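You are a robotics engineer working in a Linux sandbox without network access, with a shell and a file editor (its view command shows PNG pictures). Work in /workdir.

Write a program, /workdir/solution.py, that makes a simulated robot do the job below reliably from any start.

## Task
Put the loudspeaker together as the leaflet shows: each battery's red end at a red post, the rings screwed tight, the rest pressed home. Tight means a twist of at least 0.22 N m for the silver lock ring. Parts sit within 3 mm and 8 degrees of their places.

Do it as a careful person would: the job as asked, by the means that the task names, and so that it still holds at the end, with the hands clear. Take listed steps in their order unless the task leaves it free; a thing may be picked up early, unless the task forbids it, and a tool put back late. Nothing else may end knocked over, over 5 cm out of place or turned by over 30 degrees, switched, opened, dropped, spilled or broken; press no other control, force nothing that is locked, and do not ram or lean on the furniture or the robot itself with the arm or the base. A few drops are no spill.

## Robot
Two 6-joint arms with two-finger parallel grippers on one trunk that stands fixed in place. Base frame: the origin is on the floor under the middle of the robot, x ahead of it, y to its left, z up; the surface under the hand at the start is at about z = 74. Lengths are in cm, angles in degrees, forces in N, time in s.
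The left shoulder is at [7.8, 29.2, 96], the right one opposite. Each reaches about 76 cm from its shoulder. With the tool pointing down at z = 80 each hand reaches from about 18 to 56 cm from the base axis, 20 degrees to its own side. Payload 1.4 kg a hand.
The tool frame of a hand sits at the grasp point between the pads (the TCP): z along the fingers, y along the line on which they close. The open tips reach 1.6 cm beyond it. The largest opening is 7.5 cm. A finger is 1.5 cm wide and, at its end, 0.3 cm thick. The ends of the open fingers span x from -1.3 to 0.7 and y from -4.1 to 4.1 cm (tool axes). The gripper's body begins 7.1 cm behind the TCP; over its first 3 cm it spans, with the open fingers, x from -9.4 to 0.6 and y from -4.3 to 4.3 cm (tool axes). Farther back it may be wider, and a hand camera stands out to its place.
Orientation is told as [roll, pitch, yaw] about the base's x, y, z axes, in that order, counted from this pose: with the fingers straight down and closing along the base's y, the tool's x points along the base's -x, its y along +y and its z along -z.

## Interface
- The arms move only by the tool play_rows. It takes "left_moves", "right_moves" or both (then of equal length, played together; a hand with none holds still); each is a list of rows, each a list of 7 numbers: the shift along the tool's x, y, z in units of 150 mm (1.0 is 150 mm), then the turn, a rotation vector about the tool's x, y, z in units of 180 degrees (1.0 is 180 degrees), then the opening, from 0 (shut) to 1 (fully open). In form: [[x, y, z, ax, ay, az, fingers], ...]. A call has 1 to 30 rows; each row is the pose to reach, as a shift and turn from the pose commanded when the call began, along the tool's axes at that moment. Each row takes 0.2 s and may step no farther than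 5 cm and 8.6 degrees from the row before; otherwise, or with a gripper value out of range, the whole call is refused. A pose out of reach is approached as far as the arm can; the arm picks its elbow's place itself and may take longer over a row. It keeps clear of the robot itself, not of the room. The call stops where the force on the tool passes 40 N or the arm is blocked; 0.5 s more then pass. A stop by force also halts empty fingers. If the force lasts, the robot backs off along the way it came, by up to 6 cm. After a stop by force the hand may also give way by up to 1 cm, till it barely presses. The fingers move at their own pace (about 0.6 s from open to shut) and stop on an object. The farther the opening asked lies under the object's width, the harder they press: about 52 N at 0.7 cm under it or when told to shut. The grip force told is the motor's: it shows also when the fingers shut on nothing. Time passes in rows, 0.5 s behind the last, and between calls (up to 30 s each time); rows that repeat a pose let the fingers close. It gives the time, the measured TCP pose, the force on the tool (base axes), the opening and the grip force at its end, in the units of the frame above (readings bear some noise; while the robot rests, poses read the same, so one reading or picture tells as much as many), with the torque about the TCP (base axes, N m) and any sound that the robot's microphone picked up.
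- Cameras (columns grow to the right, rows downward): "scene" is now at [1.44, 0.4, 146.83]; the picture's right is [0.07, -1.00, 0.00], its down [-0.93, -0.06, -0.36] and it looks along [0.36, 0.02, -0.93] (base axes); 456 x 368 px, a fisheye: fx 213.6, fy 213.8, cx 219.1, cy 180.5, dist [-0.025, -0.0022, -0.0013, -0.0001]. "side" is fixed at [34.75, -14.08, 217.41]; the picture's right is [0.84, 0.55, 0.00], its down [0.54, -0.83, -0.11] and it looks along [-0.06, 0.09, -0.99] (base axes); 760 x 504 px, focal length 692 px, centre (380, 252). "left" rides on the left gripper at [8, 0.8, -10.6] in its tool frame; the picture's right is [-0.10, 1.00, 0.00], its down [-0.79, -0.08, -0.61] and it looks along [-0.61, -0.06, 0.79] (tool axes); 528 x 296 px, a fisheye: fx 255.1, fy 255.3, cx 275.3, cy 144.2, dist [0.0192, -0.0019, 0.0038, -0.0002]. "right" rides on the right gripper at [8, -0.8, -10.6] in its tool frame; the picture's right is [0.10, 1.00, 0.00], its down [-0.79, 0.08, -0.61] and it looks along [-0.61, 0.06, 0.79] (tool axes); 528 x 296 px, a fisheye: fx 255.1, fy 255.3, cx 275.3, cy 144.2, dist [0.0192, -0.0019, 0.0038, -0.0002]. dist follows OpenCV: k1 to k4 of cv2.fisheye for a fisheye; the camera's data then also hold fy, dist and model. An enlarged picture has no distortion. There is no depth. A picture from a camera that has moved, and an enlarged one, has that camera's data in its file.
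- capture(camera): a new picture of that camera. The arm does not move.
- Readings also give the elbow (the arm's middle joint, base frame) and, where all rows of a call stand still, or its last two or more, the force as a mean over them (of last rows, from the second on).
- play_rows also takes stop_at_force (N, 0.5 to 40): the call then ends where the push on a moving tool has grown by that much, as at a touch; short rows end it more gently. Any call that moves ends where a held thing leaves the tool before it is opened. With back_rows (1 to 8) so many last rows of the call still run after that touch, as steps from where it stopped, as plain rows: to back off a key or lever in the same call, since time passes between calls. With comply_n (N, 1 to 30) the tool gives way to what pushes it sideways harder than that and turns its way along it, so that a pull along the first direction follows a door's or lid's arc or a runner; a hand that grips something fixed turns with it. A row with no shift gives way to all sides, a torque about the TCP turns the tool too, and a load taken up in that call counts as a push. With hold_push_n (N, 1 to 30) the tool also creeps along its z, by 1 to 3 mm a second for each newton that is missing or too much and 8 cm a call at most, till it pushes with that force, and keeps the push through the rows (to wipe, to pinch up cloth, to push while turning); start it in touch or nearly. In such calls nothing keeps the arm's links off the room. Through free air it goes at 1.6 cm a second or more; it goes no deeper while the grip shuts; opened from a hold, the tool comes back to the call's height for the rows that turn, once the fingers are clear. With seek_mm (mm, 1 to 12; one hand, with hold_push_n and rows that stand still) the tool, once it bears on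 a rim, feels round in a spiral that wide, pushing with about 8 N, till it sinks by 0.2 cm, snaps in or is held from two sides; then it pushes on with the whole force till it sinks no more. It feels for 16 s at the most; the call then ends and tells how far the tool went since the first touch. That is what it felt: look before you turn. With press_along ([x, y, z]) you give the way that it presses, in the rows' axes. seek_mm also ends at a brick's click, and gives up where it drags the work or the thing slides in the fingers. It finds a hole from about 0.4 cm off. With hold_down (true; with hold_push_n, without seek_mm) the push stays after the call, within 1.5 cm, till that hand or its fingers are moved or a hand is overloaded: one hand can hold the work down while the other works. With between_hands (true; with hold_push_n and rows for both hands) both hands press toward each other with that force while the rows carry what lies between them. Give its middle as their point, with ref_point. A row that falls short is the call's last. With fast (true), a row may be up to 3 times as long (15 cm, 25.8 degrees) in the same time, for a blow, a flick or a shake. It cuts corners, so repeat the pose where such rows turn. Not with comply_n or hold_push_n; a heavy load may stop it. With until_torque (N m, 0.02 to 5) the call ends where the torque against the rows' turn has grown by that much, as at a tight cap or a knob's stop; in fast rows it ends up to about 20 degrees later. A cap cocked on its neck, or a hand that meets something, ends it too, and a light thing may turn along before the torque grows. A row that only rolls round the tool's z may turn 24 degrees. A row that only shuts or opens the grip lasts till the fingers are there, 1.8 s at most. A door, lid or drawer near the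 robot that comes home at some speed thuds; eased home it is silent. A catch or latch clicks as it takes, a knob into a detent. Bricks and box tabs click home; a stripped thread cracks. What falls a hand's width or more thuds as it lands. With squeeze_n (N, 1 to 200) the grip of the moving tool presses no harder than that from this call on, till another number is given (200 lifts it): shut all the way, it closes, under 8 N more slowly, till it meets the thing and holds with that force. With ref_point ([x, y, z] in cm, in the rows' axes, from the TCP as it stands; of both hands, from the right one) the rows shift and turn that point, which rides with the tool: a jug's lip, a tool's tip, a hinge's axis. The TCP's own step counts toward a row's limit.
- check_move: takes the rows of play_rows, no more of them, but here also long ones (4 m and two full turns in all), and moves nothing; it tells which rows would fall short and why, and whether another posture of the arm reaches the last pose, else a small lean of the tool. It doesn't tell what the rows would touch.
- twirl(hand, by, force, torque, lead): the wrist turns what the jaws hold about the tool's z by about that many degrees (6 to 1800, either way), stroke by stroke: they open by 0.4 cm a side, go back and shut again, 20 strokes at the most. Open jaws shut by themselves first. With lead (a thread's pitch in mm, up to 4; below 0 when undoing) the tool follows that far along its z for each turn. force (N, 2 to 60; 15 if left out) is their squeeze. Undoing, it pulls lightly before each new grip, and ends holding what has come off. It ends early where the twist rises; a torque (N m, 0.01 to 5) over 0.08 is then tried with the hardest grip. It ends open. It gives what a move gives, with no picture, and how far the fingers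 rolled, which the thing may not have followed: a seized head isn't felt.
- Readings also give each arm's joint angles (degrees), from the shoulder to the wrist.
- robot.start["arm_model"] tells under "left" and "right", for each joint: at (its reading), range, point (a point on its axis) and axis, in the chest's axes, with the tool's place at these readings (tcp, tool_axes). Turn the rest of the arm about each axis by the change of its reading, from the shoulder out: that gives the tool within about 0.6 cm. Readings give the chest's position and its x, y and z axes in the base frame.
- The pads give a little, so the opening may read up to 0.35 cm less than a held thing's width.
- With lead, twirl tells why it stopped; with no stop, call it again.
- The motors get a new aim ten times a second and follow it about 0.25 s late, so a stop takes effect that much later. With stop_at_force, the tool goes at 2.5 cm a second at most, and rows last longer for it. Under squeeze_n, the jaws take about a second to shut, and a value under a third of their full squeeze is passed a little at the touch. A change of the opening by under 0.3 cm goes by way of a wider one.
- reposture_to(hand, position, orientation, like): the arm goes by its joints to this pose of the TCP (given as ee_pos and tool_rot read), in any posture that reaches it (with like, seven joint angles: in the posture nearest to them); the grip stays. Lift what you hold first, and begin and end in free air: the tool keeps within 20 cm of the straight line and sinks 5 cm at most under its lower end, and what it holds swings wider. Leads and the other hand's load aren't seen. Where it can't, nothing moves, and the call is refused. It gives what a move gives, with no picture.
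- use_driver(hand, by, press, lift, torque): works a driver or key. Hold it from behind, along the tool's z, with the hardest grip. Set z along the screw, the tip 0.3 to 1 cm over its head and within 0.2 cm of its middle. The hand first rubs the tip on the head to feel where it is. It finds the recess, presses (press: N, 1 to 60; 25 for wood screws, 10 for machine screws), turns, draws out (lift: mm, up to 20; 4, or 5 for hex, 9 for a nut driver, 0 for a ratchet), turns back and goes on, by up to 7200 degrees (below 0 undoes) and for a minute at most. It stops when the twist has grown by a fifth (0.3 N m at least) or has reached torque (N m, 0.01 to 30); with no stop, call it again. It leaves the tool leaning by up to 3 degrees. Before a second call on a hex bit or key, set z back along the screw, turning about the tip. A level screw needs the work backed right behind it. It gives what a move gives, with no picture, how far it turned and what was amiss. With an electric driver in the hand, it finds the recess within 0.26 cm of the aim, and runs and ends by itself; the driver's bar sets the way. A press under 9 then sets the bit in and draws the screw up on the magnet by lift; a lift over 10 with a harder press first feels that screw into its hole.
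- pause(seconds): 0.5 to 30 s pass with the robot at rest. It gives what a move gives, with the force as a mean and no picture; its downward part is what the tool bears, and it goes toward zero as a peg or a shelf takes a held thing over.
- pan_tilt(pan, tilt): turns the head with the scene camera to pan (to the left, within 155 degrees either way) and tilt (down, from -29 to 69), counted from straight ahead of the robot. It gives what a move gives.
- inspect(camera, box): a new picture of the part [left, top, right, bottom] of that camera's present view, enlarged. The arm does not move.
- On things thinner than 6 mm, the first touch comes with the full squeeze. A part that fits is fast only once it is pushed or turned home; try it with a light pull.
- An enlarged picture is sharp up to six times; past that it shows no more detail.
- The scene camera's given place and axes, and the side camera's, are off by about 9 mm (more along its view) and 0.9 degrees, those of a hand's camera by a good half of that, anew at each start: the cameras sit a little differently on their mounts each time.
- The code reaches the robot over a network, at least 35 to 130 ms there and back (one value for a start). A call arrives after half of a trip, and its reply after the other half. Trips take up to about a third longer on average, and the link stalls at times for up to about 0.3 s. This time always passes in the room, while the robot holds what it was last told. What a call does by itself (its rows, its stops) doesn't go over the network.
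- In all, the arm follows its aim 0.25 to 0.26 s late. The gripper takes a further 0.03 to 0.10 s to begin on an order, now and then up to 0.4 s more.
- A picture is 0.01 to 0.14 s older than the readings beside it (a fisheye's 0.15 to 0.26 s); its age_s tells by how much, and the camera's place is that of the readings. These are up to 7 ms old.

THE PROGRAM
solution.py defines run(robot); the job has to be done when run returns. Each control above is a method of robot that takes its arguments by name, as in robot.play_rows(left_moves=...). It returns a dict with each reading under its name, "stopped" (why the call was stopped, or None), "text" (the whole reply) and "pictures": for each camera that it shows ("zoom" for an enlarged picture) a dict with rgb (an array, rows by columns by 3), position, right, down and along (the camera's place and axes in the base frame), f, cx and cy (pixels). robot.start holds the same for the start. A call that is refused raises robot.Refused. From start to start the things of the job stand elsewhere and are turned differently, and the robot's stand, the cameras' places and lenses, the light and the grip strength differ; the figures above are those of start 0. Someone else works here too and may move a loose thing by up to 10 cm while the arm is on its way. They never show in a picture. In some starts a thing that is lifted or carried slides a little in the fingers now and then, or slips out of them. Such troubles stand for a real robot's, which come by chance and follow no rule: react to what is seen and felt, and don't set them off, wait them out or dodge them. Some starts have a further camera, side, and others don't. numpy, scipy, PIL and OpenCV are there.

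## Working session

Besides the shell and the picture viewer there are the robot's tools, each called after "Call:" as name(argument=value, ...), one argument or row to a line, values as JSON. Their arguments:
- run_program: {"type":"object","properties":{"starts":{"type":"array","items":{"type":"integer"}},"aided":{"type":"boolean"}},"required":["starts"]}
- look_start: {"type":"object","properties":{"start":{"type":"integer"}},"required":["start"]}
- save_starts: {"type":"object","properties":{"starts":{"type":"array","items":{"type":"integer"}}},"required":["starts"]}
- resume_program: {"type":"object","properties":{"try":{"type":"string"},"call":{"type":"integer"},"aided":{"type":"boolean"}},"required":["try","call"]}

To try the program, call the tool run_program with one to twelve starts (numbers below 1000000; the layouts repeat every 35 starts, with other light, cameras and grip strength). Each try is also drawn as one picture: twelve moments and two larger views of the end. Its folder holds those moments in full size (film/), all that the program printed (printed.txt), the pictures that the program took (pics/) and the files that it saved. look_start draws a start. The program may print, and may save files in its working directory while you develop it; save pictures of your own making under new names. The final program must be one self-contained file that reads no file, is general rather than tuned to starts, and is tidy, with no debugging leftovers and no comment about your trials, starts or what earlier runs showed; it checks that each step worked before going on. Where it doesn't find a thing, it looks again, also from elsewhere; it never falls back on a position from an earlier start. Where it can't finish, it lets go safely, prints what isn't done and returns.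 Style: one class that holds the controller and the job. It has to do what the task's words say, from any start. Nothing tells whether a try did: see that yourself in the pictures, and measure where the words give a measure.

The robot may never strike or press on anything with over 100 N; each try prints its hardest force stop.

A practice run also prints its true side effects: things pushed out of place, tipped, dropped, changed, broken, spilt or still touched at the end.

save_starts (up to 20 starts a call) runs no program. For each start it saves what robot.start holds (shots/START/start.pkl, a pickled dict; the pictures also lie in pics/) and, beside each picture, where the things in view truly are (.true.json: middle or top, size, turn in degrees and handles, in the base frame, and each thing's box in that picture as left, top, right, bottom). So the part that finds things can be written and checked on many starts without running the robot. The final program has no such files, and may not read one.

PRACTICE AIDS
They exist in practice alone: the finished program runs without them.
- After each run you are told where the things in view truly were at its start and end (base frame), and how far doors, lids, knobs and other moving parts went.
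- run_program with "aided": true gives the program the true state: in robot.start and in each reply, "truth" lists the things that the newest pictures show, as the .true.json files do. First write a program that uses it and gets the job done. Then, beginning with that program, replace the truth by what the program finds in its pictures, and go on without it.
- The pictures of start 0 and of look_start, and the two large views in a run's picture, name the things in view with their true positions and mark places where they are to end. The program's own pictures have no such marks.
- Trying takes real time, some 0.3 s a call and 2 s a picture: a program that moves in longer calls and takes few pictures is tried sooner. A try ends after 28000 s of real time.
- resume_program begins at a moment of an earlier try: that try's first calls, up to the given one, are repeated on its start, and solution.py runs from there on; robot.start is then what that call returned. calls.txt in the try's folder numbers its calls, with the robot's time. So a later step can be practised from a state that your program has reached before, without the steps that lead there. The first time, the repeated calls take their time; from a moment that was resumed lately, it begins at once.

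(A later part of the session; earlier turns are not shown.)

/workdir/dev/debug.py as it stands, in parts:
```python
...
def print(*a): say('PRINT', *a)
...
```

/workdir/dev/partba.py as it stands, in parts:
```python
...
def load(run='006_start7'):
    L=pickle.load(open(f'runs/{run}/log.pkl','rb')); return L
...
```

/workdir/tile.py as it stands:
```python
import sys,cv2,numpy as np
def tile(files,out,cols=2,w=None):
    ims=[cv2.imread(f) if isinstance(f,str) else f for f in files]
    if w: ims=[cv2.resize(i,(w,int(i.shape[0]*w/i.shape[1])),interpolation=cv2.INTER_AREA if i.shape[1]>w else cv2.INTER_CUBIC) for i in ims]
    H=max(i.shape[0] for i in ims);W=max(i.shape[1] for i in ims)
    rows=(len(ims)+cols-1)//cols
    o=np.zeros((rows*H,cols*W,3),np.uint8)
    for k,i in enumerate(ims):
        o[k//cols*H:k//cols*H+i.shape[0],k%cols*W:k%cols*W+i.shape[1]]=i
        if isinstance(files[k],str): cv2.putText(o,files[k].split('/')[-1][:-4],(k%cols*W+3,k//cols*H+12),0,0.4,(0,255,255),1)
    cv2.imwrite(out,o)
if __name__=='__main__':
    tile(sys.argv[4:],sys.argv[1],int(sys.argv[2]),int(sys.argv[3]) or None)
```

```bash
cd /workdir && python3 tile.py v.png 2 760 runs/026_start105/pics/{074,077,095,126}_zoom.png; cat src/30_parts.py | sed -n 1,137p; cat src/25_gripper.py
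```

```text
# ---------------------------------------------------------------- the kit

TABLE, MAT, TABLE_EDGE, LEAFLET = 74.0, 75.1, -28.5, 20.5
BAY, COLLAR, DECK = 6.62, 7.1, 3.6
PINS = [(2.47, 9.97), (2.47, -9.97)]
PEGS = [(1.71, 1.8), (0.61, -1.8)]
SHAFT, PORT, TWEETER_HOLES = (-1.4, 0), (1.4, 0), [(0, 2.75), (0, -2.75)]
# Boxes on both sides of the jig's middle line: range ahead, range aside, height over the mat.
FIXTURES = [((-21.45, 7.5), (0, 29.9), 0.0), ((-19.1, -18.6), (6.4, 10.6), 0.45), ((-17.0, -16.5), (6.4, 10.6), 0.45),
            ((-19.3, -16.3), (0, 1.8), 0.8), ((-1.3, 24), (31.9, 70), 5.6), ((1, 22), (35, 70), 9.0)]


def case_solids():
    solids = [block(DARK, (5.97, 24.52), 0, 0.38, corner=0.5), block(DARK, (5.97, 21), 0.38, 2.38, corner=0.5),
              block(AIR, (5.44, 20.47), 0.38, 2.38, corner=0.24)]
    for side, pin, peg in zip((1, -1), PINS, PEGS):
        bay = (0, side * BAY)
        solids += [block(DARK, (3.53, 0.33), 0.38, 2.84, (0, side * 11.4)),
                   block(DARK, (2.52, 7.08), 0.38, 1.02, bay), block(AIR, (2.02, 6.58), 0.38, 1.02, bay),
                   block(DARK, (4.02, 0.54), 0.38, 0.78, (0, side * 1.8)), rod(LIGHT, 0.24, 0.78, 1.5, peg, 0.1),
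                   rod(DARK, 0.5, 0.38, 2.38, pin), rod(DARK, 0.195, 2.38, 3.02, pin, 0.1)]
        for end in (1, -1):
            solids += [block(METAL, (1.2, 0.22), 1.02, 1.89, (0, side * BAY + end * 3.4)),
                       block(LIGHT, (0.586, 2.775), 0, 0.325, (end * 3.353, side * 11.458)),
                       block(LIGHT, (2.2, 0.586), 0, 0.325, (end * 1.96, side * 12.553))]
    return solids


def baffle_solids():
    solids = [lathe(TEAL, [(0.48, 0), (0.55, 0.07), (0.55, 1.13), (0.48, 1.2)], core=(2.45, 9.95))]
    for at in (0, COLLAR), (0, -COLLAR):
        solids += [rod(TEAL, 2.366, 1.2, 2.0, at, 0.07), lathe(AIR, [(2.12, 0), (2.12, 1.93), (2.19, 2.001)], at)]
    for radius, places in (0.8, TWEETER_HOLES + [PORT]), (0.324, [SHAFT]), (0.23, PINS):
        solids += [lathe(AIR, [(radius, 0), (radius, 1.13), (radius + 0.07, 1.201)], at) for at in places]
    return solids


def board_solids():
    return [block(BLUE, (4.4, 5.0), 0, 0.16, corner=0.285), *(rod(AIR, 0.25, 0, 0.16, at) for at in PEGS),
            block(METAL, (1.38, 1.38), 0.16, 1.39, SHAFT), rod(METAL, 0.293, 1.39, 4.0, SHAFT, 0.08),
            rod(METAL, 0.32, 0.16, 0.91, (-0.5, 1.8)), rod(METAL, 0.32, 0.16, 0.91, (-1.4, 1.8)),
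            block(DARK, (0.98, 0.98), 0.16, 0.23, (0.5, 0))]


SOLIDS = {
    'case': case_solids(),
    'battery': [lathe(PURPLE, [(0.815, 0.02), (0.905, 0.11), (0.905, 4.85)]), rod(RED, 0.905, 4.85, 6.38, bevel=0.09),
                paint(rod(METAL, 0.8, 0, 0.1)), paint(rod(METAL, 0.8, 6.3, 6.4)), rod(METAL, 0.353, 6.3, 6.49)],
    'board': board_solids(),
    'baffle': baffle_solids(),
    'woofer': [lathe(METAL, [(1.19, 0), (1.27, 0.08), (1.27, 0.8)]),
               lathe(DARK, [(1.34, 0.8), (2.22, 1.7), (2.22, 1.92), (2.37, 1.921), (2.37, 2.53), (2.3, 2.6)]),
               rod(AIR, 1.99, 2.41, 2.6), lathe(AIR, [(0.555, 2.1), (1.605, 2.41)]), paint(rod(YELLOW, 1.605, 2.0, 2.42)),
               paint(rod(DARK, 0.555, 2.0, 2.42))],
    'ring': [rod(METAL, 2.8, 0, 1.9, bevel=0.07),
             lathe(AIR, [(2.53, 0), (2.53, 1.3), (2.14, 1.301), (2.14, 1.54), (2.41, 1.541), (2.41, 1.9)])],
    'grille': [lathe(DARK, [(2.285, 0), (2.365, 0.08), (2.365, 0.9), (2.265, 1.0)])],
    'tweeter': [lathe(DARK, [(0.695, 0), (0.795, 0.1), (0.795, 1.0)]), rod(ORANGE, 1.143, 1.0, 1.9, bevel=0.08),
                paint(rod(METAL, 1.2, 1.8, 1.9)), rod(DARK, 0.739, 1.8, 1.9)],
    'tube': [lathe(LIGHT, [(0.72, 0), (0.8, 0.08), (0.8, 1.42), (1.0, 1.421), (1.0, 2.2)]),
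             lathe(AIR, [(0.59, 0), (0.59, 2.04), (0.75, 2.201)]), paint(rod(DARK, 0.68, 0.1, 2.0))],
    'knob': [rod(YELLOW, 0.88, 0, 1.5, bevel=0.1), rod(AIR, 0.32, 0, 1.1)],
    'bumper': [block(ORANGE, (5.8, 1.6), 0, 3.2, corner=0.42), block(AIR, (3.8, 0.54), 0, 2.6)],
}


@lru_cache(None)
def shape_of(kind):
    return build_shape(SOLIDS[kind], 0.2 if kind in ('case', 'baffle') else 0.1)


def middle_of(thing):
    return apply(thing.pose, shape_of(thing.kind).middle)


def hold(width, centre, reach, closing=Y, bearings=(0,), cost=0.0):
    """Two opposite patches that the pads can pinch; `reach` is their half size, across and along."""
    frames = [shift(centre) @ turn(Z, bearing) @ swing(Y, closing) for bearing in bearings]
    return Record(width=width, frames=frames, reach=reach, cost=cost)


def part(marks, seats, entry, snug, holds, spins=36, **traits):
    """What the job needs to know of a kind of part.

    `marks` are its telling colours, `rests` the tilts at which it can lie and `spins` its symmetry.
    Heights over the seat: at `entry` it first meets the kit, at `mouth` (if that is lower) its own
    hole or blade, under `snug` it is well in, and from `let_go` it may be released and pushed home at
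    its `presses`.  The fingers should leave its lowest `lip` free.  It is lined up within `twist`
    degrees and set in with up to `push` newtons, but hardly any on top of something `frail`.
    Once in, it is less than `play` beside its seat and tilted by less than `slant`.
    """
    usual = dict(rests=(0, 180), mouth=entry, let_go=0.0, presses=(), lip=-9.0, twist=2.0, push=10.0, frail=False,
                 play=0.45, slant=15.0)
    return Record(marks=marks, seats=seats, entry=entry, snug=snug, holds=holds, **{**usual, **traits},
                  spins=np.array([turn(Z, 360 * k / spins) for k in range(spins)]))


def press(point, opening=0.0, closing=None):
    """A place where the two fingertips push a part home, and the line they must then lie on, if any."""
    return Record(point=np.array(point, float), opening=opening, closing=closing)


ALL_ROUND, BOTH_WAYS = range(0, 360, 15), (0, 180)
PARTS = {
    'battery': part([PURPLE, RED], [shift(0, y, 1.3) @ turn(X, 90) @ shift(0, 0, -3.25) for y in (BAY, -BAY)], 1.4, 0.8,
                    [hold(1.8, (0, 0, 3.25), (0, 1.2)), hold(6.5, (0, 0, 3.25), (0.5, 0.5), Z, BOTH_WAYS, 3)],
                    rests=(90,), let_go=0.8, push=5, presses=[press((0, 0.83, 3.25), 0.7, X)], twist=1.5),
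    'board': part([BLUE], [shift(0, 0, 0.8)], 0.75, 0.25, [hold(0.59, (*SHAFT, 2.8), (0, 1.1), bearings=ALL_ROUND)],
                  spins=1, rests=(0,), push=4, twist=1.0),
    'baffle': part([TEAL], [shift(0, 0, 2.4)], 2.4, 0.27,
                   [hold(4.73, (0, y, 1.6), (0, 0.33), bearings=ALL_ROUND) for y in (COLLAR, -COLLAR)],
                   spins=1, rests=(0,), push=5, presses=[press((0.8, y, 1.2)) for y in (4.1, -4.1)], twist=0.4,
                   frail=True, play=0.22, slant=3),
    'woofer': part([DARK, YELLOW], [shift(0, y, 2.5) for y in (COLLAR, -COLLAR)], 1.0, 0.35,
                   [hold(4.7, (0, 0, 2.26), (0, 0.28)), hold(2.5, (0, 0, 0.42), (0, 0.35), cost=2)],
                   rests=(0, 59, 180), let_go=0.25, push=4),
    'ring': part([], [shift(0, y, 3.8) for y in (COLLAR, -COLLAR)], 1.3, 0.65, [hold(5.6, (0, 0, 0.95), (0, 0.85))],
                 rests=(0, 90, 180), push=4),
    'grille': part([DARK], [shift(0, y, 5.33) for y in (COLLAR, -COLLAR)], 0.4, 0.3, [hold(4.7, (0, 0, 0.55), (0, 0.4))],
                   rests=(0, 90), push=5, presses=[press((0, 0, 1.0), 2.0)], lip=0.44, play=0.16),
    'tweeter': part([ORANGE, DARK], [shift(*at, DECK - 1.0) for at in TWEETER_HOLES], 1.0, 0.55,
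                    [hold(2.3, (0, 0, 1.42), (0, 0.4)), hold(1.6, (0, 0, 0.52), (0, 0.42), cost=2),
                     hold(1.9, (0, 0, 0.95), (0.5, 0.5), Z, BOTH_WAYS, 2)],
                    rests=(0, 70, 180), let_go=0.5, presses=[press((0, 0, 1.9), 1.5)]),
    'tube': part([], [shift(*PORT, DECK - 1.42)], 1.42, 0.85,
                 [hold(2.0, (0, 0, 1.8), (0, 0.38)), hold(2.2, (0, 0, 1.1), (0.55, 0.55), Z, BOTH_WAYS, 2)],
                 rests=(0, 81, 180), let_go=0.8, presses=[press((0, 0, 2.2), 1.45)]),
    'knob': part([YELLOW], [shift(*SHAFT, 3.72)], 1.05, 0.55,
                 [hold(1.76, (0, 0, 0.72), (0, 0.65)), hold(1.5, (0, 0, 0.75), (0.5, 0.5), Z, BOTH_WAYS, 2)],
                 rests=(0, 90, 180), let_go=0.5, presses=[press((0, 0, 1.5), 0.3)]),
    'bumper': part([ORANGE], [shift(0, y, 0.4) for y in (11.42, -11.42)], 3.2, 1.55,
                   [hold(1.6, (0, 0, 1.6), (2.4, 1.5)), hold(5.8, (0, 0, 1.6), (0.4, 1.5), X, cost=0.5),
                    hold(3.2, (0, 0, 1.6), (2.4, 0.7), Z, BOTH_WAYS, 1)],
                   spins=2, rests=(0, 90, 180), let_go=1.5, presses=[press((0, 0, 3.2))], twist=1.0, mouth=2.44),
}


# ---------------------------------------------------------------- the gripper's shape

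FINGER_OUTLINE = np.array([(0.65, 2.03, -4.21), (0.64, 0.755, -1.14), (0.62, 0.283, 1.55), (0.62, 0.13, 1.62),
                           (0.54, 0.01, 1.616), (-0.47, 0.006, 1.593), (-1.745, 0.007, 0.18), (-4.4, 0.185, -2.75)])
FINGER_SECTIONS = [(1.62, -0.47, 0.63, 0.3), (-1.14, -2.95, 0.65, 0.76), (-5.6, -7.0, 0.7, 2.65)]


def finger_edges(opening):
    """Edge samples of the fingers' outline as the hand's camera sees it."""
    points, tangents = [], []
    for side in (1, -1):
        corners = (FINGER_OUTLINE + [0, opening / 2, 0]) * [1, side, 1]
        for a, b in zip(corners, corners[1:]):
            count = int(length(b - a) / 0.12) + 2
            points.append(a + (np.arange(count)[:, None] + 0.5) / count * (b - a))
            tangents.append(np.tile(unit(b - a), (count, 1)))
    points = np.vstack(points)
    return points, np.vstack(tangents), np.full(len(points), 0.12), np.zeros((len(points), 3), np.float32)


def box_corners(xs, ys, zs):
    return np.array([(x, y, z) for x in xs for y in ys for z in zs], float)


def gripper_pieces(opening):
    """Convex pieces, as corners in the tool frame: two tips, two finger roots and the slide."""
    pieces = []
    for sections in zip(FINGER_SECTIONS, FINGER_SECTIONS[1:]):
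        for side in (1, -1):
            pieces.append(np.vstack([box_corners((back, front), side * (opening / 2 + np.array([0, thick])), [z])
                                     for z, back, front, thick in sections]))
    half = max(4.6, opening / 2 + 2.8)
    return pieces + [box_corners((-9.4, 0.9), (-half, half), (-5.5, -9.5))]


def mask_convex(view, pieces, margin):
    """Marks what convex pieces cover, and `margin` pixels round them, as unusable."""
    for corners in pieces:
        hull = cv2.convexHull(project(view, corners).clip(-9000, 9000).astype(np.int32))
        cv2.fillConvexPoly(view.usable, hull, 0)
        cv2.polylines(view.usable, [hull], True, 0, 2 * margin + 1)


HAND_CORNERS = np.vstack([box_corners((6.6, 9.4), (-2.1, 2.1), (-9.2, -12.2)), gripper_pieces(6.0)[-1],
                          box_corners((-8, -0.5), (-3.5, 3.5), [-21]), box_corners([-7], (-2.5, 2.5), (-14, -17)),
                          box_corners([0], (-4, 4), (1.6, 0, -1.6, -3.5))])
CAMERA_BODY = box_corners((-0.85, 0, 0.85), (-0.85, 0.85), (-1.8, -0.85, 0.1))


def filled(corners, gap):
    """Points on the sides of a box with eight corners, about `gap` apart."""
    grid = corners.reshape(2, 2, 2, 3)
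    counts = [int(np.linalg.norm(np.diff(grid, axis=k), axis=-1).max() / gap) + 2 for k in range(3)]
    blends = [np.c_[np.linspace(1, 0, n), np.linspace(0, 1, n)] for n in counts]
    points = np.einsum('ai,bj,ck,ijkd->abcd', *blends, grid)
    side = np.ones(counts, bool)
    side[1:-1, 1:-1, 1:-1] = False
    return points[side]


@lru_cache(None)
def gripper_points(narrow, wide):
    """Points on the fingertips and on the rest of the hand while the jaws move between two openings."""
    tips, rest = [], [filled(gripper_pieces(wide)[-1], 2.0), filled(box_corners((-8, -0.5), (-3.5, 3.5), (-10, -21)), 3.6),
                      np.linspace((1, 0, -11.2), (6.5, 0, -11.2), 6)]
    for side in (1, -1):
        for z in np.arange(1.62, -5.6, -0.3):
            back, front, thick = (np.interp(-z, *np.array(FINGER_SECTIONS).T[[0, k]] * [[-1], [1]]) for k in (1, 2, 3))
            xs = np.linspace(back, front, 4 if z > 1.5 else 3)
            if z > -1.2:
                tips += [(x, side * (wide / 2 + thick), z) for x in xs]
                tips += [(x, side * narrow / 2, z) for x in (xs if z > 1.5 else (back, front))]
            elif round(z / 0.3) % 2:
                rest.append([(x, side * y, z) for x in xs for y in (narrow / 2, wide / 2 + thick)])
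    return np.array(tips), np.vstack(rest)


def hand_points(arm, narrow, wide):
    """The gripper's points, with those of this arm's camera added to the rest."""
    tips, rest = gripper_points(round(narrow, 1), round(wide, 1))
    return tips, np.vstack([rest, apply(arm.mount, CAMERA_BODY)])


def depth_in_finger(points):
    """How far points lie inside the outline of a finger's face."""
    x, z = points[..., 0], points[..., 2]
    return np.minimum(np.minimum(0.63 - x, 1.6 - z), 0.744 * (x + 0.47) + 0.668 * (1.6 - z))
```

View /workdir/v.png

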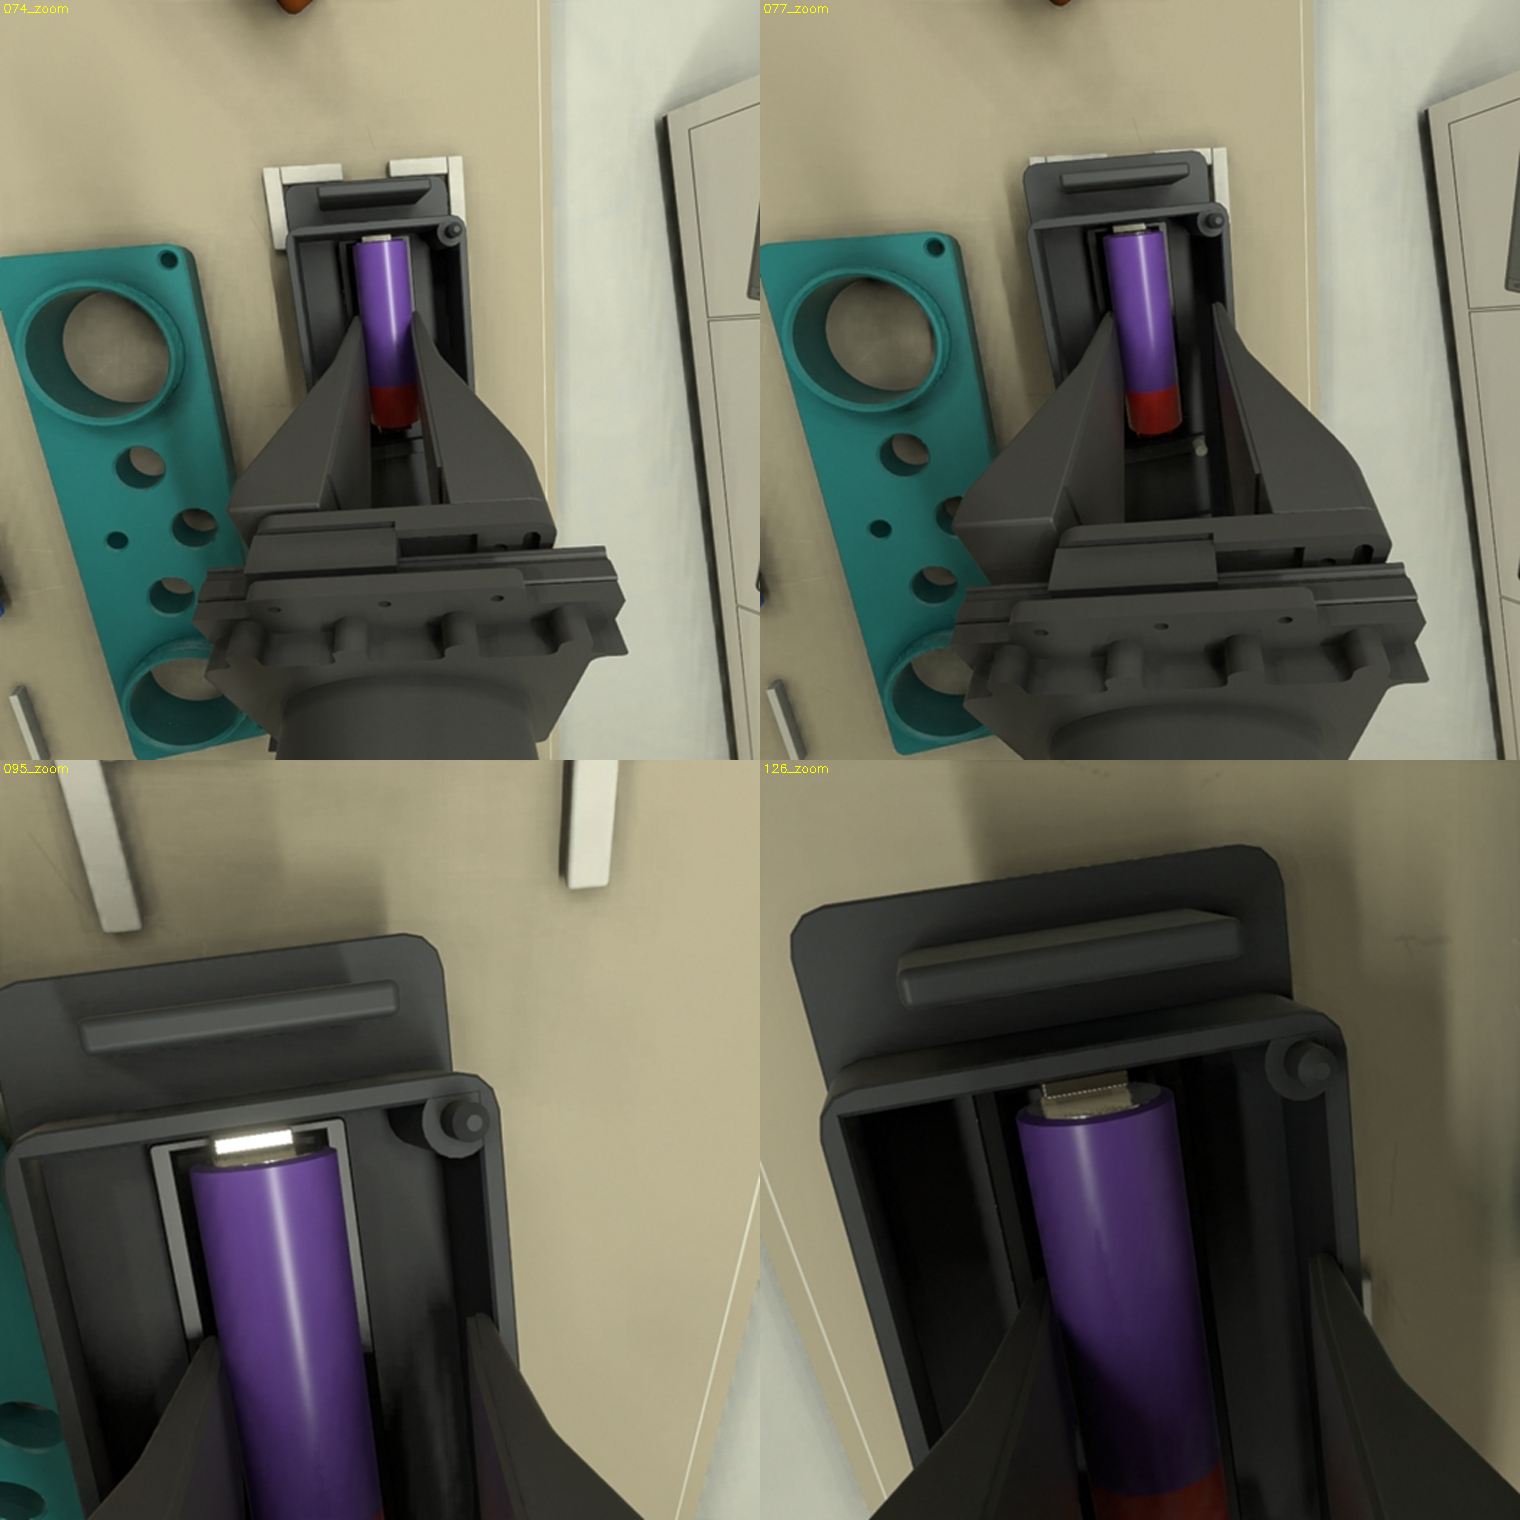

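```bash
cd /workdir && cat src/35_planning.py; sed -n 20,130p runs/026_start138/calls.txt | tr '\n' ';'; ls runs/026_start138/pics | grep png | head -60 | tr '\n' ' '
```

```text
# ---------------------------------------------------------------- heights and clearance

CELL = 0.125
MAP_CORNER, MAP_SIZE = np.array([0.0, -70.0]), (760, 1120)
MARGINS = (0.04, 0.15, 0.3, 0.6, 1.2, 2.4)
CROWDING = (np.inf, 3.0, 1.0, 0.4, 0.15, 0.0)
PLATFORM_FRONT, PLATFORM_BOTTOM, PLATFORM_TOP = 16.9, 78.6, 85.4


def cells_of(points):
    cell = ((points[..., :2] - MAP_CORNER) / CELL).astype(np.int32)
    return cell[..., 0].clip(0, MAP_SIZE[0] - 1), cell[..., 1].clip(0, MAP_SIZE[1] - 1)


def widened(heights, radius):
    size = 2 * int(round(radius / CELL)) + 1
    return cv2.dilate(heights, cv2.getStructuringElement(cv2.MORPH_ELLIPSE, (size, size)))


def relief(ground, things):
    """Height maps of the ground with the things on it, one for each margin of safety."""
    sure, loose = ground.copy(), np.zeros_like(ground)
    for thing in things:
        points = apply(thing.pose, shape_of(thing.kind).skin)
        np.maximum.at(sure if thing.seated else loose, cells_of(points), points[:, 2])
    heights = np.maximum(sure, widened(loose, 0.25))
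    return np.array([widened(heights, margin) + np.float32(margin) for margin in MARGINS])


def gaps(heights, tools, points):
    """The least height of points, carried by each of a stack of tool poses, over a height map."""
    spots = np.einsum('nij,pj->npi', tools[:, :3, :3].astype(np.float32), points.astype(np.float32), optimize=True)
    spots += tools[:, None, :3, 3].astype(np.float32)
    return (spots[..., 2] - heights[cells_of(spots)]).min(1)


def crowding_cost(arm, maps, tools, narrow, wide):
    """How close the hand comes to anything at each pose; infinite where it would touch."""
    cost = np.zeros(len(tools))
    for points, spare in zip(hand_points(arm, narrow, wide), (0, 2)):
        near = np.flatnonzero(np.isfinite(cost))
        for level in range(4 - spare // 2, -1, -1):
            near = near[gaps(maps[level + spare], tools[near], points) < 0] if len(near) else near
            cost[near] += CROWDING[level]
    return cost


def body_clearances(hand, tools):
    """How far a hand keeps from the robot's platform, its trunk and its own shoulder."""
    x, y, z = np.moveaxis(tools[..., :3, :3] @ HAND_CORNERS.T + tools[..., :3, 3:], -2, 0)
    platform = np.max([x - PLATFORM_FRONT, z - PLATFORM_TOP - 0.6, PLATFORM_BOTTOM - z], 0)
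    return np.array([platform, x - 5, np.hypot(x - 6, y - 30 * SIDES[hand]) - 7]).min(-1)


def posture_cost(arm, tools):
    """How awkward each of a stack of tool poses is for an arm; infinite where it is out of reach."""
    true = solve_joints(arm.name, shift(-arm.errors[BASE]) @ tools)
    read = true - joint_errors(arm, true)
    room = np.minimum(read - JOINT_LOW, JOINT_HIGH - read)
    room[:, 2] = np.minimum(room[:, 2], true[:, 2] - JOINT_LOW[2])
    cost = np.sum((1 - room / [12, 12, 35, 12, 12, 25]).clip(0) ** 2 * [2, 2, 4, 2, 2, 2], -1)
    lean = np.degrees(np.arcsin(-tools[:, 2, 0].clip(-1, 1)))
    cost += ((lean - 12) / 22) ** 2 + (tools[:, 2, 1] / 0.3) ** 2 + ((12 - room[:, 2]) / 4).clip(0) ** 2
    cost[(room.min(-1) < 2) | (tools[:, 2, 2] > -0.45)] = np.inf
    near = np.flatnonzero(np.isfinite(cost) & (tools[:, 0, 3] < 42))
    clearance = np.minimum(body_clearances(arm.name, forward(arm.name, read[near])),
                           body_clearances(arm.name, tools[near]) + 1).min(0)
    cost[near] += np.where(clearance < 0.8, np.inf, np.interp(clearance, (0.8, 2.4, 4.5), (9, 1.5, 0)))
    return cost


def way_out(tools):
    """The direction in which the jaws leave a thing: as nearly upward as their faces allow."""
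    closing = tools[..., :3, 1]
    return unit(Z - closing * closing[..., 2:])


def blindness_cost(arm, maps, tools, above):
    """How deep the line from the camera, in the poses above, to the grasp runs through things or the platform."""
    eyes, aims = (above @ arm.mount)[:, :3, 3], tools[:, :3, 3] + tools[:, :3, 2]
    lines = aims + np.linspace(0.08, 0.95, 15)[:, None, None] * (eyes - aims)
    in_platform = np.minimum(PLATFORM_FRONT + 0.5 - lines[..., 0], PLATFORM_TOP - lines[..., 2])
    return 2.5 * (maps[0][cells_of(lines)] - lines[..., 2]).max(0).clip(0, 2) + 4 * in_platform.max(0).clip(0, 3)


def vantage(arm, tool, point):
    """A tool pose moved ahead, if need be, till the camera sees a point past the platform's edge."""
    eye = (tool @ arm.mount)[:3, 3]
    least = point[0] + (PLATFORM_FRONT + 0.6 - point[0]) * max((eye[2] - point[2]) / (PLATFORM_TOP - point[2]), 1)
    return shift(np.clip(least - eye[0], 0, 6) * X) @ tool


def mishap_cost(arm, tools):
    """What counts against poses like those in which the arm has met a setback in this step."""
    cost = np.zeros(len(tools))
    for pose in arm.mishaps:
        unlikeness = 3 - np.sum(tools[:, :3, :3] * pose[:3, :3], (1, 2))
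        cost += 4 * np.exp(-unlikeness / 0.19) * (np.linalg.norm(tools[:, :3, 3] - pose[:3, 3], axis=1) < 9)
    return cost


def stance_cost(arm, maps, tools, width, spare, fine=False):
    """The cost of working at each tool pose with the jaws `spare` wider than a thing.

    Fine work also shuns a straight elbow, with which small moves go astray.
    """
    above = tools.copy()
    above[:, :3, 3] += 2.5 * way_out(tools)
    cost = np.maximum(posture_cost(arm, tools), posture_cost(arm, above))
    able = np.flatnonzero(np.isfinite(cost))
    cost[able] += crowding_cost(arm, maps, tools[able], width, min(width + spare, 7.5))
    able = np.flatnonzero(np.isfinite(cost))
    cost[able] += blindness_cost(arm, maps, tools[able], above[able]) + mishap_cost(arm, tools[able])
    if fine:
        elbows = solve_joints(arm.name, shift(-arm.errors[BASE]) @ tools[able])[:, 2]
        cost[able] += ((-42 - elbows) / 9).clip(0) ** 2
    return cost


def end_on_cost(arm, kind, grasps):
    """What counts against grasps in which the camera looks along a small part's axis and so cannot see it tilt."""
    sights = unit(shape_of(kind).middle - (grasps.tools @ arm.mount)[:, :3, 3])
    return 4 * (1 - np.degrees(np.arccos(np.abs(sights[:, 2]))) / 32).clip(0) * (shape_of(kind).radius < 3.7)


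def lip_cost(kind, grasps):
    """What counts against grasps so deep that the fingertips land on the rim of the part's recess."""
    tips = gripper_points(4.7, 4.7)[0]
    lowest = (grasps.tools[:, 2, :3] @ tips.T).min(1) + grasps.tools[:, 2, 3]
    return np.interp(PARTS[kind].lip - lowest, (0, 0.12, 0.3), (0, 4, 12))


# ---------------------------------------------------------------- grasps

FINGERTIP = np.array([0.45, 0, 1.6])
ROLLS = 0, -8, 8, -16, 16, -24, 24
ATTITUDES = np.array([tool_attitude(*angles) for angles in product(range(-120, 121, 10), range(0, 61, 5), ROLLS)])
ODD_ATTITUDES = np.array([tool_attitude(*angles) for angles in product(range(-180, 180, 10), range(-40, 41, 5), ROLLS)]
                         + [tool_attitude(yaw, tilt) @ turn(Z, spin) for yaw, tilt, spin
                            in product(range(-72, 73, 6), range(44, 60, 3), range(-48, 49, 8))])


@lru_cache(None)
def grasps_of(kind):
    """Ways to hold a part: tool poses in its frame, with their widths and costs."""
    specks = shape_of(kind).specks
    tools, widths, costs = [], [], []
    for pinch in PARTS[kind].holds:
        across, along = pinch.reach
        patch = np.array([(x, 0, z) for x in np.linspace(-across, across, 15 if across else 1)
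                          for z in np.linspace(-along, along, 15)])
        for swung in range(-180, 180, 6 if len(pinch.frames) < 3 else 9):
            attitude = turn(Y, swung) @ TOOL_DOWN
            for tool, cost in pinches(attitude, patch, pinch.reach):
                for frame in pinch.frames:
                    local = apply(inverse(frame @ tool), specks)
                    beside = np.abs(local[:, 1]) - pinch.width / 2
                    if not np.any((beside > 0.08) & (beside < 2) & (depth_in_finger(local) > -0.15)):
                        tools.append(frame @ tool)
                        widths.append(pinch.width)
                        costs.append(1.5 * (cost + pinch.cost))
    return Record(tools=np.array(tools), widths=np.array(widths), costs=np.array(costs), rough=False)


def pinches(attitude, patch, reach):
    """Places of the tool, at one attitude, at which the pads cover enough of a patch."""
    found = {}
    for down in (Z, -Z, X, -X):
        ahead = -down @ attitude[:3, 2]
        if ahead < 0.55:
            continue
        aside = np.cross(Y, down)
        tip = attitude[:3, :3] @ [0.05 - 0.45 * down @ attitude[:3, 0], 0, 1.6]
        half, broad = np.abs(down)[[0, 2]] @ reach, np.abs(aside)[[0, 2]] @ reach
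        for offset in (0,) if broad < 1 else (0, broad - 0.6, 0.6 - broad):
            for depth in (0.3, 0.45, 0.6, 0.8, 1.1, 1.5):
                tool = shift(down * (half - depth) + aside * offset - tip) @ attitude
                local = apply(inverse(tool), patch)
                inside = depth_in_finger(local) * (local[:, 0] > -1.0)
                if inside.max() > 0.15 and depth < 2 * half + 0.85:
                    span = length(np.ptp(local[inside > 0.05], axis=0))
                    cost = 0.12 / inside.max() ** 2 * 0.5 + 0.5 / (span + 0.1) + 0.2 * abs(offset)
                    found[depth, offset, tuple(down)] = tool, cost
    return found.values()


def facing_axes(kind, closings):
    """For directions in a part's frame, the nearest ones along which jaws lie flat on it."""
    sideways = closings * [1, 1, 0]
    if len(PARTS[kind].spins) < 3:
        sideways *= np.abs(sideways) == np.abs(sideways).max(-1, keepdims=True)
    endwise = np.abs(closings[..., 2:]) > np.linalg.norm(sideways, axis=-1, keepdims=True)
    return unit(np.where(endwise, closings * Z, sideways))


def rough_grasps(arm, thing):
    """Grasps with the jaws askew to a part, for one that lies where no square grasp reaches."""
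    shape = shape_of(thing.kind)
    size, top = shape.high - shape.low, apply(thing.pose, shape.points)[:, 2].max()
    lengthwise = np.eye(3)[size.argmax()] * (size.max() - np.median(size)) / 2
    aims = apply(thing.pose, shape.middle + np.outer((0, -1, 1), lengthwise))
    aims = np.vstack([aims, np.maximum(aims, [-np.inf, -np.inf, top - 0.55])])
    tools = np.vstack([shift(aim) @ ODD_ATTITUDES @ shift(-0.1, 0, -1.3) for aim in aims])
    costs = np.repeat([6, 7, 7, 7.5, 8.5, 8.5], len(ODD_ATTITUDES))
    postures, tools = posture_cost(arm, tools), inverse(thing.pose) @ tools
    closings = tools[:, :3, 1]
    skew = np.degrees(np.arccos(np.sum(closings * facing_axes(thing.kind, closings), 1).clip(0, 1)))
    costs = costs + (skew / 16) ** 2
    best = np.argsort(postures + costs)[:min(3000, np.isfinite(postures).sum())]
    tools, costs = tools[best], costs[best]
    local = np.einsum('nji,npj->npi', tools[:, :3, :3], shape.specks - tools[:, None, :3, 3])
    sides = np.where(depth_in_finger(local) > -0.25, local[..., 1], np.nan)
    low, high = np.fmin.reduce(sides, 1), np.fmax.reduce(sides, 1)
    tools[:, :3, 3] += tools[:, :3, 1] * (low + high)[:, None] / 2
    fits = high - low < 6.2
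    return Record(tools=tools[fits], widths=np.ceil(5 * (high - low)[fits]) / 5, costs=costs[fits], rough=True)


def squared(kind, grip):
    """The pose of a part in the hand once the jaws have turned it square to them."""
    face = grip[:3, :3] @ facing_axes(kind, grip[1, :3])
    grip = shift(Z) @ swing(face, Y) @ shift(-Z) @ grip
    return shift(0, -apply(grip, shape_of(kind).middle)[1], 0) @ grip


# ---------------------------------------------------------------- seating

HANDY_SPOTS = [(33, 0), (44, 0), (34, 20), (34, -20), (46, 20), (46, -20)]
RESTING_UNDER = {'baffle': 'board', 'ring': 'woofer'}
DETOUR = 12.0
PATIENCE = 4500.0
NUDGES = [(0, 0), (0, 0), (0.13, 0), (-0.13, 0), (0, 0.1), (0, -0.1)]
SCREW_STEP, THREAD, TIGHT = 8, 730, 0.34


def open_way(grasps, costs):
    """A way that leaves it for later where the part is laid down."""
    return Record(grasps=grasps, costs=costs, poses=[None] * len(costs), final=np.zeros(len(costs), bool))


def rough_way(arm, thing):
    grasps = rough_grasps(arm, thing)
    return open_way(grasps, np.full(len(grasps.tools), 7.0))


def wiggles(force):
    """Rows of sideways force and of twist that work a caught part into its seat."""
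    steps = np.arange(24)
    sways = np.c_[np.cos(steps * np.pi / 4), np.sin(steps * np.pi / 4), 0.08 * np.sin(steps * np.pi / 4)]
    return [*(force * sways * np.minimum((steps + 5) / 21, 1)[:, None]), (0, 0, 0), (0, 0, 0)]


def deviation(kind, pose, seat):
    """How far a part is beside its seat and over it, and by how many degrees it is turned."""
    middle = shape_of(kind).middle
    off = apply(pose, middle) - apply(seat, middle)
    spins = PARTS[kind].spins
    degrees = angle(pose[:3, 2], seat[:3, 2]) if len(spins) > 2 else min(apart(pose, spun)[1] for spun in seat @ spins)
    return length(off[:2]), off[2], degrees


def nearly_seated(kind, pose, seat):
    aside, high, degrees = deviation(kind, pose, seat)
    return aside < 0.6 and high < max(PARTS[kind].entry, 0.5) and degrees < 15
20 60.8 s inspect;21 65.5 s play_rows;22 66.7 s play_rows;23 66.8 s inspect;24 72.0 s play_rows;25 72.1 s inspect;26 77.4 s play_rows;27 77.5 s inspect;28 81.4 s play_rows;29 81.5 s inspect;30 86.1 s play_rows;31 122.5 s play_rows;32 122.6 s inspect;33 128.9 s play_rows;34 129.0 s inspect;35 131.5 s play_rows;36 132.8 s play_rows;37 134.0 s play_rows;38 138.2 s play_rows;39 139.6 s play_rows;40 141.0 s play_rows;41 142.0 s play_rows;42 143.6 s play_rows;43 144.4 s reposture_to;44 149.4 s play_rows;45 149.5 s inspect;46 149.6 s inspect;47 149.7 s inspect;48 186.2 s play_rows;49 189.6 s play_rows;50 189.7 s inspect;51 192.7 s play_rows;52 192.8 s inspect;53 193.9 s play_rows;54 195.3 s play_rows;55 196.4 s play_rows;56 198.0 s play_rows;57 198.8 s reposture_to;58 205.6 s play_rows;59 209.2 s play_rows;60 209.3 s inspect;61 209.4 s inspect;62 209.5 s inspect;63 241.1 s play_rows;64 241.2 s inspect;65 244.7 s play_rows;66 244.8 s inspect;67 246.2 s play_rows;68 247.9 s play_rows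;69 249.1 s play_rows;70 250.3 s play_rows;71 251.5 s play_rows;72 252.7 s play_rows;73 253.9 s play_rows;74 255.1 s play_rows;75 259.5 s play_rows;76 260.9 s play_rows;77 262.3 s play_rows;78 263.3 s play_rows;79 264.9 s play_rows;80 265.7 s reposture_to;81 271.1 s play_rows;82 271.2 s inspect;83 271.3 s inspect;84 271.4 s inspect;85 280.6 s play_rows;86 280.7 s inspect;87 283.7 s play_rows;88 283.8 s inspect;89 285.3 s play_rows;90 287.1 s play_rows;91 288.3 s play_rows;92 291.4 s play_rows;93 292.5 s play_rows;94 294.2 s play_rows;95 294.4 s inspect;96 301.0 s play_rows;97 303.6 s play_rows;98 303.7 s inspect;99 305.0 s play_rows;100 306.2 s play_rows;101 307.4 s play_rows;102 308.6 s play_rows;103 308.7 s inspect;104 309.9 s play_rows;105 311.1 s play_rows;106 312.3 s play_rows;107 313.5 s play_rows;108 314.8 s play_rows;109 316.0 s play_rows;110 316.1 s inspect;111 317.4 s play_rows;112 318.6 s play_rows;113 319.8 s play_rows;114 321.0 s play_rows;115 322.2 s play_rows;116 323.4 s play_rows;117 323.4 s inspect;118 324.9 s play_rows;119 326.1 s play_rows;120 327.5 s play_rows;121 327.6 s inspect;122 328.7 s play_rows;123 330.3 s play_rows;124 330.4 s inspect;125 330.5 s inspect;126 331.6 s reposture_to;127 334.6 s play_rows;128 334.7 s inspect;129 336.1 s play_rows;130 337.3 s play_rows;000_left.png 000_right.png 000_scene.png 000_side.png 008_scene.png 009_zoom.png 010_zoom.png 011_zoom.png 012_zoom.png 013_zoom.png 014_zoom.png 017_zoom.png 020_zoom.png 023_zoom.png 025_zoom.png 029_zoom.png 032_zoom.png 035_zoom.png 037_zoom.png 042_zoom.png 044_zoom.png 058_zoom.png 059_zoom.png 060_zoom.png 064_zoom.png 066_zoom.png 076_zoom.png 077_zoom.png 078_zoom.png 081_zoom.png 083_zoom.png 101_zoom.png 102_zoom.png 103_zoom.png 105_zoom.png 107_zoom.png 115_zoom.png 119_zoom.png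 124_zoom.png 131_zoom.png 139_zoom.png 143_zoom.png 146_zoom.png 147_zoom.png 150_zoom.png 166_zoom.png 167_zoom.png 175_zoom.png 176_zoom.png 177_zoom.png 178_zoom.png 181_zoom.png 183_zoom.png 185_zoom.png 187_zoom.png 190_zoom.png 193_zoom.png 195_zoom.png 197_zoom.png 202_zoom.png 
```

```bash
cd /workdir && python3 tile.py v.png 3 520 runs/026_start138/pics/{042,044,064,066,081,083,105,107,115}_zoom.png; python3 - <<'E'
from PIL import Image
import json
ims=[]
for n in '010 058 059 060 076 077 078 101 102 103'.split():
    j=json.load(open(f'runs/026_start138/pics/{n}_zoom.json')); print(n,{k:j[k] for k in j if k in('position','along','f')})
for n in '042 044 064 066 081 083'.split():
    j=json.load(open(f'runs/026_start138/pics/{n}_zoom.json')); print(n,{k:j[k] for k in j if k in('position','along','right','f')})
E
python3 tile.py v2.png 3 520 runs/026_start138/pics/{010,011,012,058,059,060,076,077,078}_zoom.png; ls runs/026_start138/film
```

```text
010 {'position': [2.69, -0.0, 147.84], 'along': [0.4986, -0.0003, -0.8668], 'f': 1169.8}
058 {'position': [2.69, -0.0, 147.84], 'along': [0.4986, -0.0003, -0.8668], 'f': 769.1}
059 {'position': [2.69, -0.0, 147.84], 'along': [0.4986, -0.0003, -0.8668], 'f': 844.6}
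060 {'position': [2.69, -0.0, 147.84], 'along': [0.4986, -0.0003, -0.8668], 'f': 774.9}
076 {'position': [2.69, -0.0, 147.84], 'along': [0.4986, -0.0003, -0.8668], 'f': 769.1}
077 {'position': [2.69, -0.0, 147.84], 'along': [0.4986, -0.0003, -0.8668], 'f': 844.6}
078 {'position': [2.69, -0.0, 147.84], 'along': [0.4986, -0.0003, -0.8668], 'f': 774.9}
101 {'position': [2.69, -0.0, 147.84], 'along': [0.4986, -0.0003, -0.8668], 'f': 769.1}
102 {'position': [2.69, -0.0, 147.84], 'along': [0.4986, -0.0003, -0.8668], 'f': 844.6}
103 {'position': [2.69, -0.0, 147.84], 'along': [0.4986, -0.0003, -0.8668], 'f': 774.9}
042 {'position': [22.73, 0.22, 92.72], 'right': [0.8561, 0.4433, -0.2655], 'along': [0.0005, -0.5145, -0.8575], 'f': 769.7}
044 {'position': [19.59, -4.83, 91.53], 'right': [0.2775, 0.9606, 0.0143], 'along': [0.2246, -0.0504, -0.9731], 'f': 790.5}
064 {'position': [32.61, -1.71, 85.36], 'right': [0.2159, -0.9665, -0.1386], 'along': [-0.9429, -0.1696, -0.2866], 'f': 610.2}
066 {'position': [32.97, -2.21, 82.94], 'right': [0.2252, -0.966, -0.1274], 'along': [-0.9411, -0.1817, -0.2854], 'f': 661.5}
081 {'position': [17.81, -8.86, 93.79], 'right': [-0.4883, 0.8309, 0.2667], 'along': [0.2148, 0.4107, -0.8861], 'f': 944.2}
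083 {'position': [18.57, -8.1, 91.37], 'right': [-0.1339, 0.9555, 0.2628], 'along': [0.1874, 0.2848, -0.9401], 'f': 881.8}
00_0s.png
01_46s.png
02_72s.png
03_129s.png
04_196s.png
05_271s.png
06_356s.png
07_500s.png
08_656s.png
09_843s.png
10_1136s.png
11_1405s.png
```

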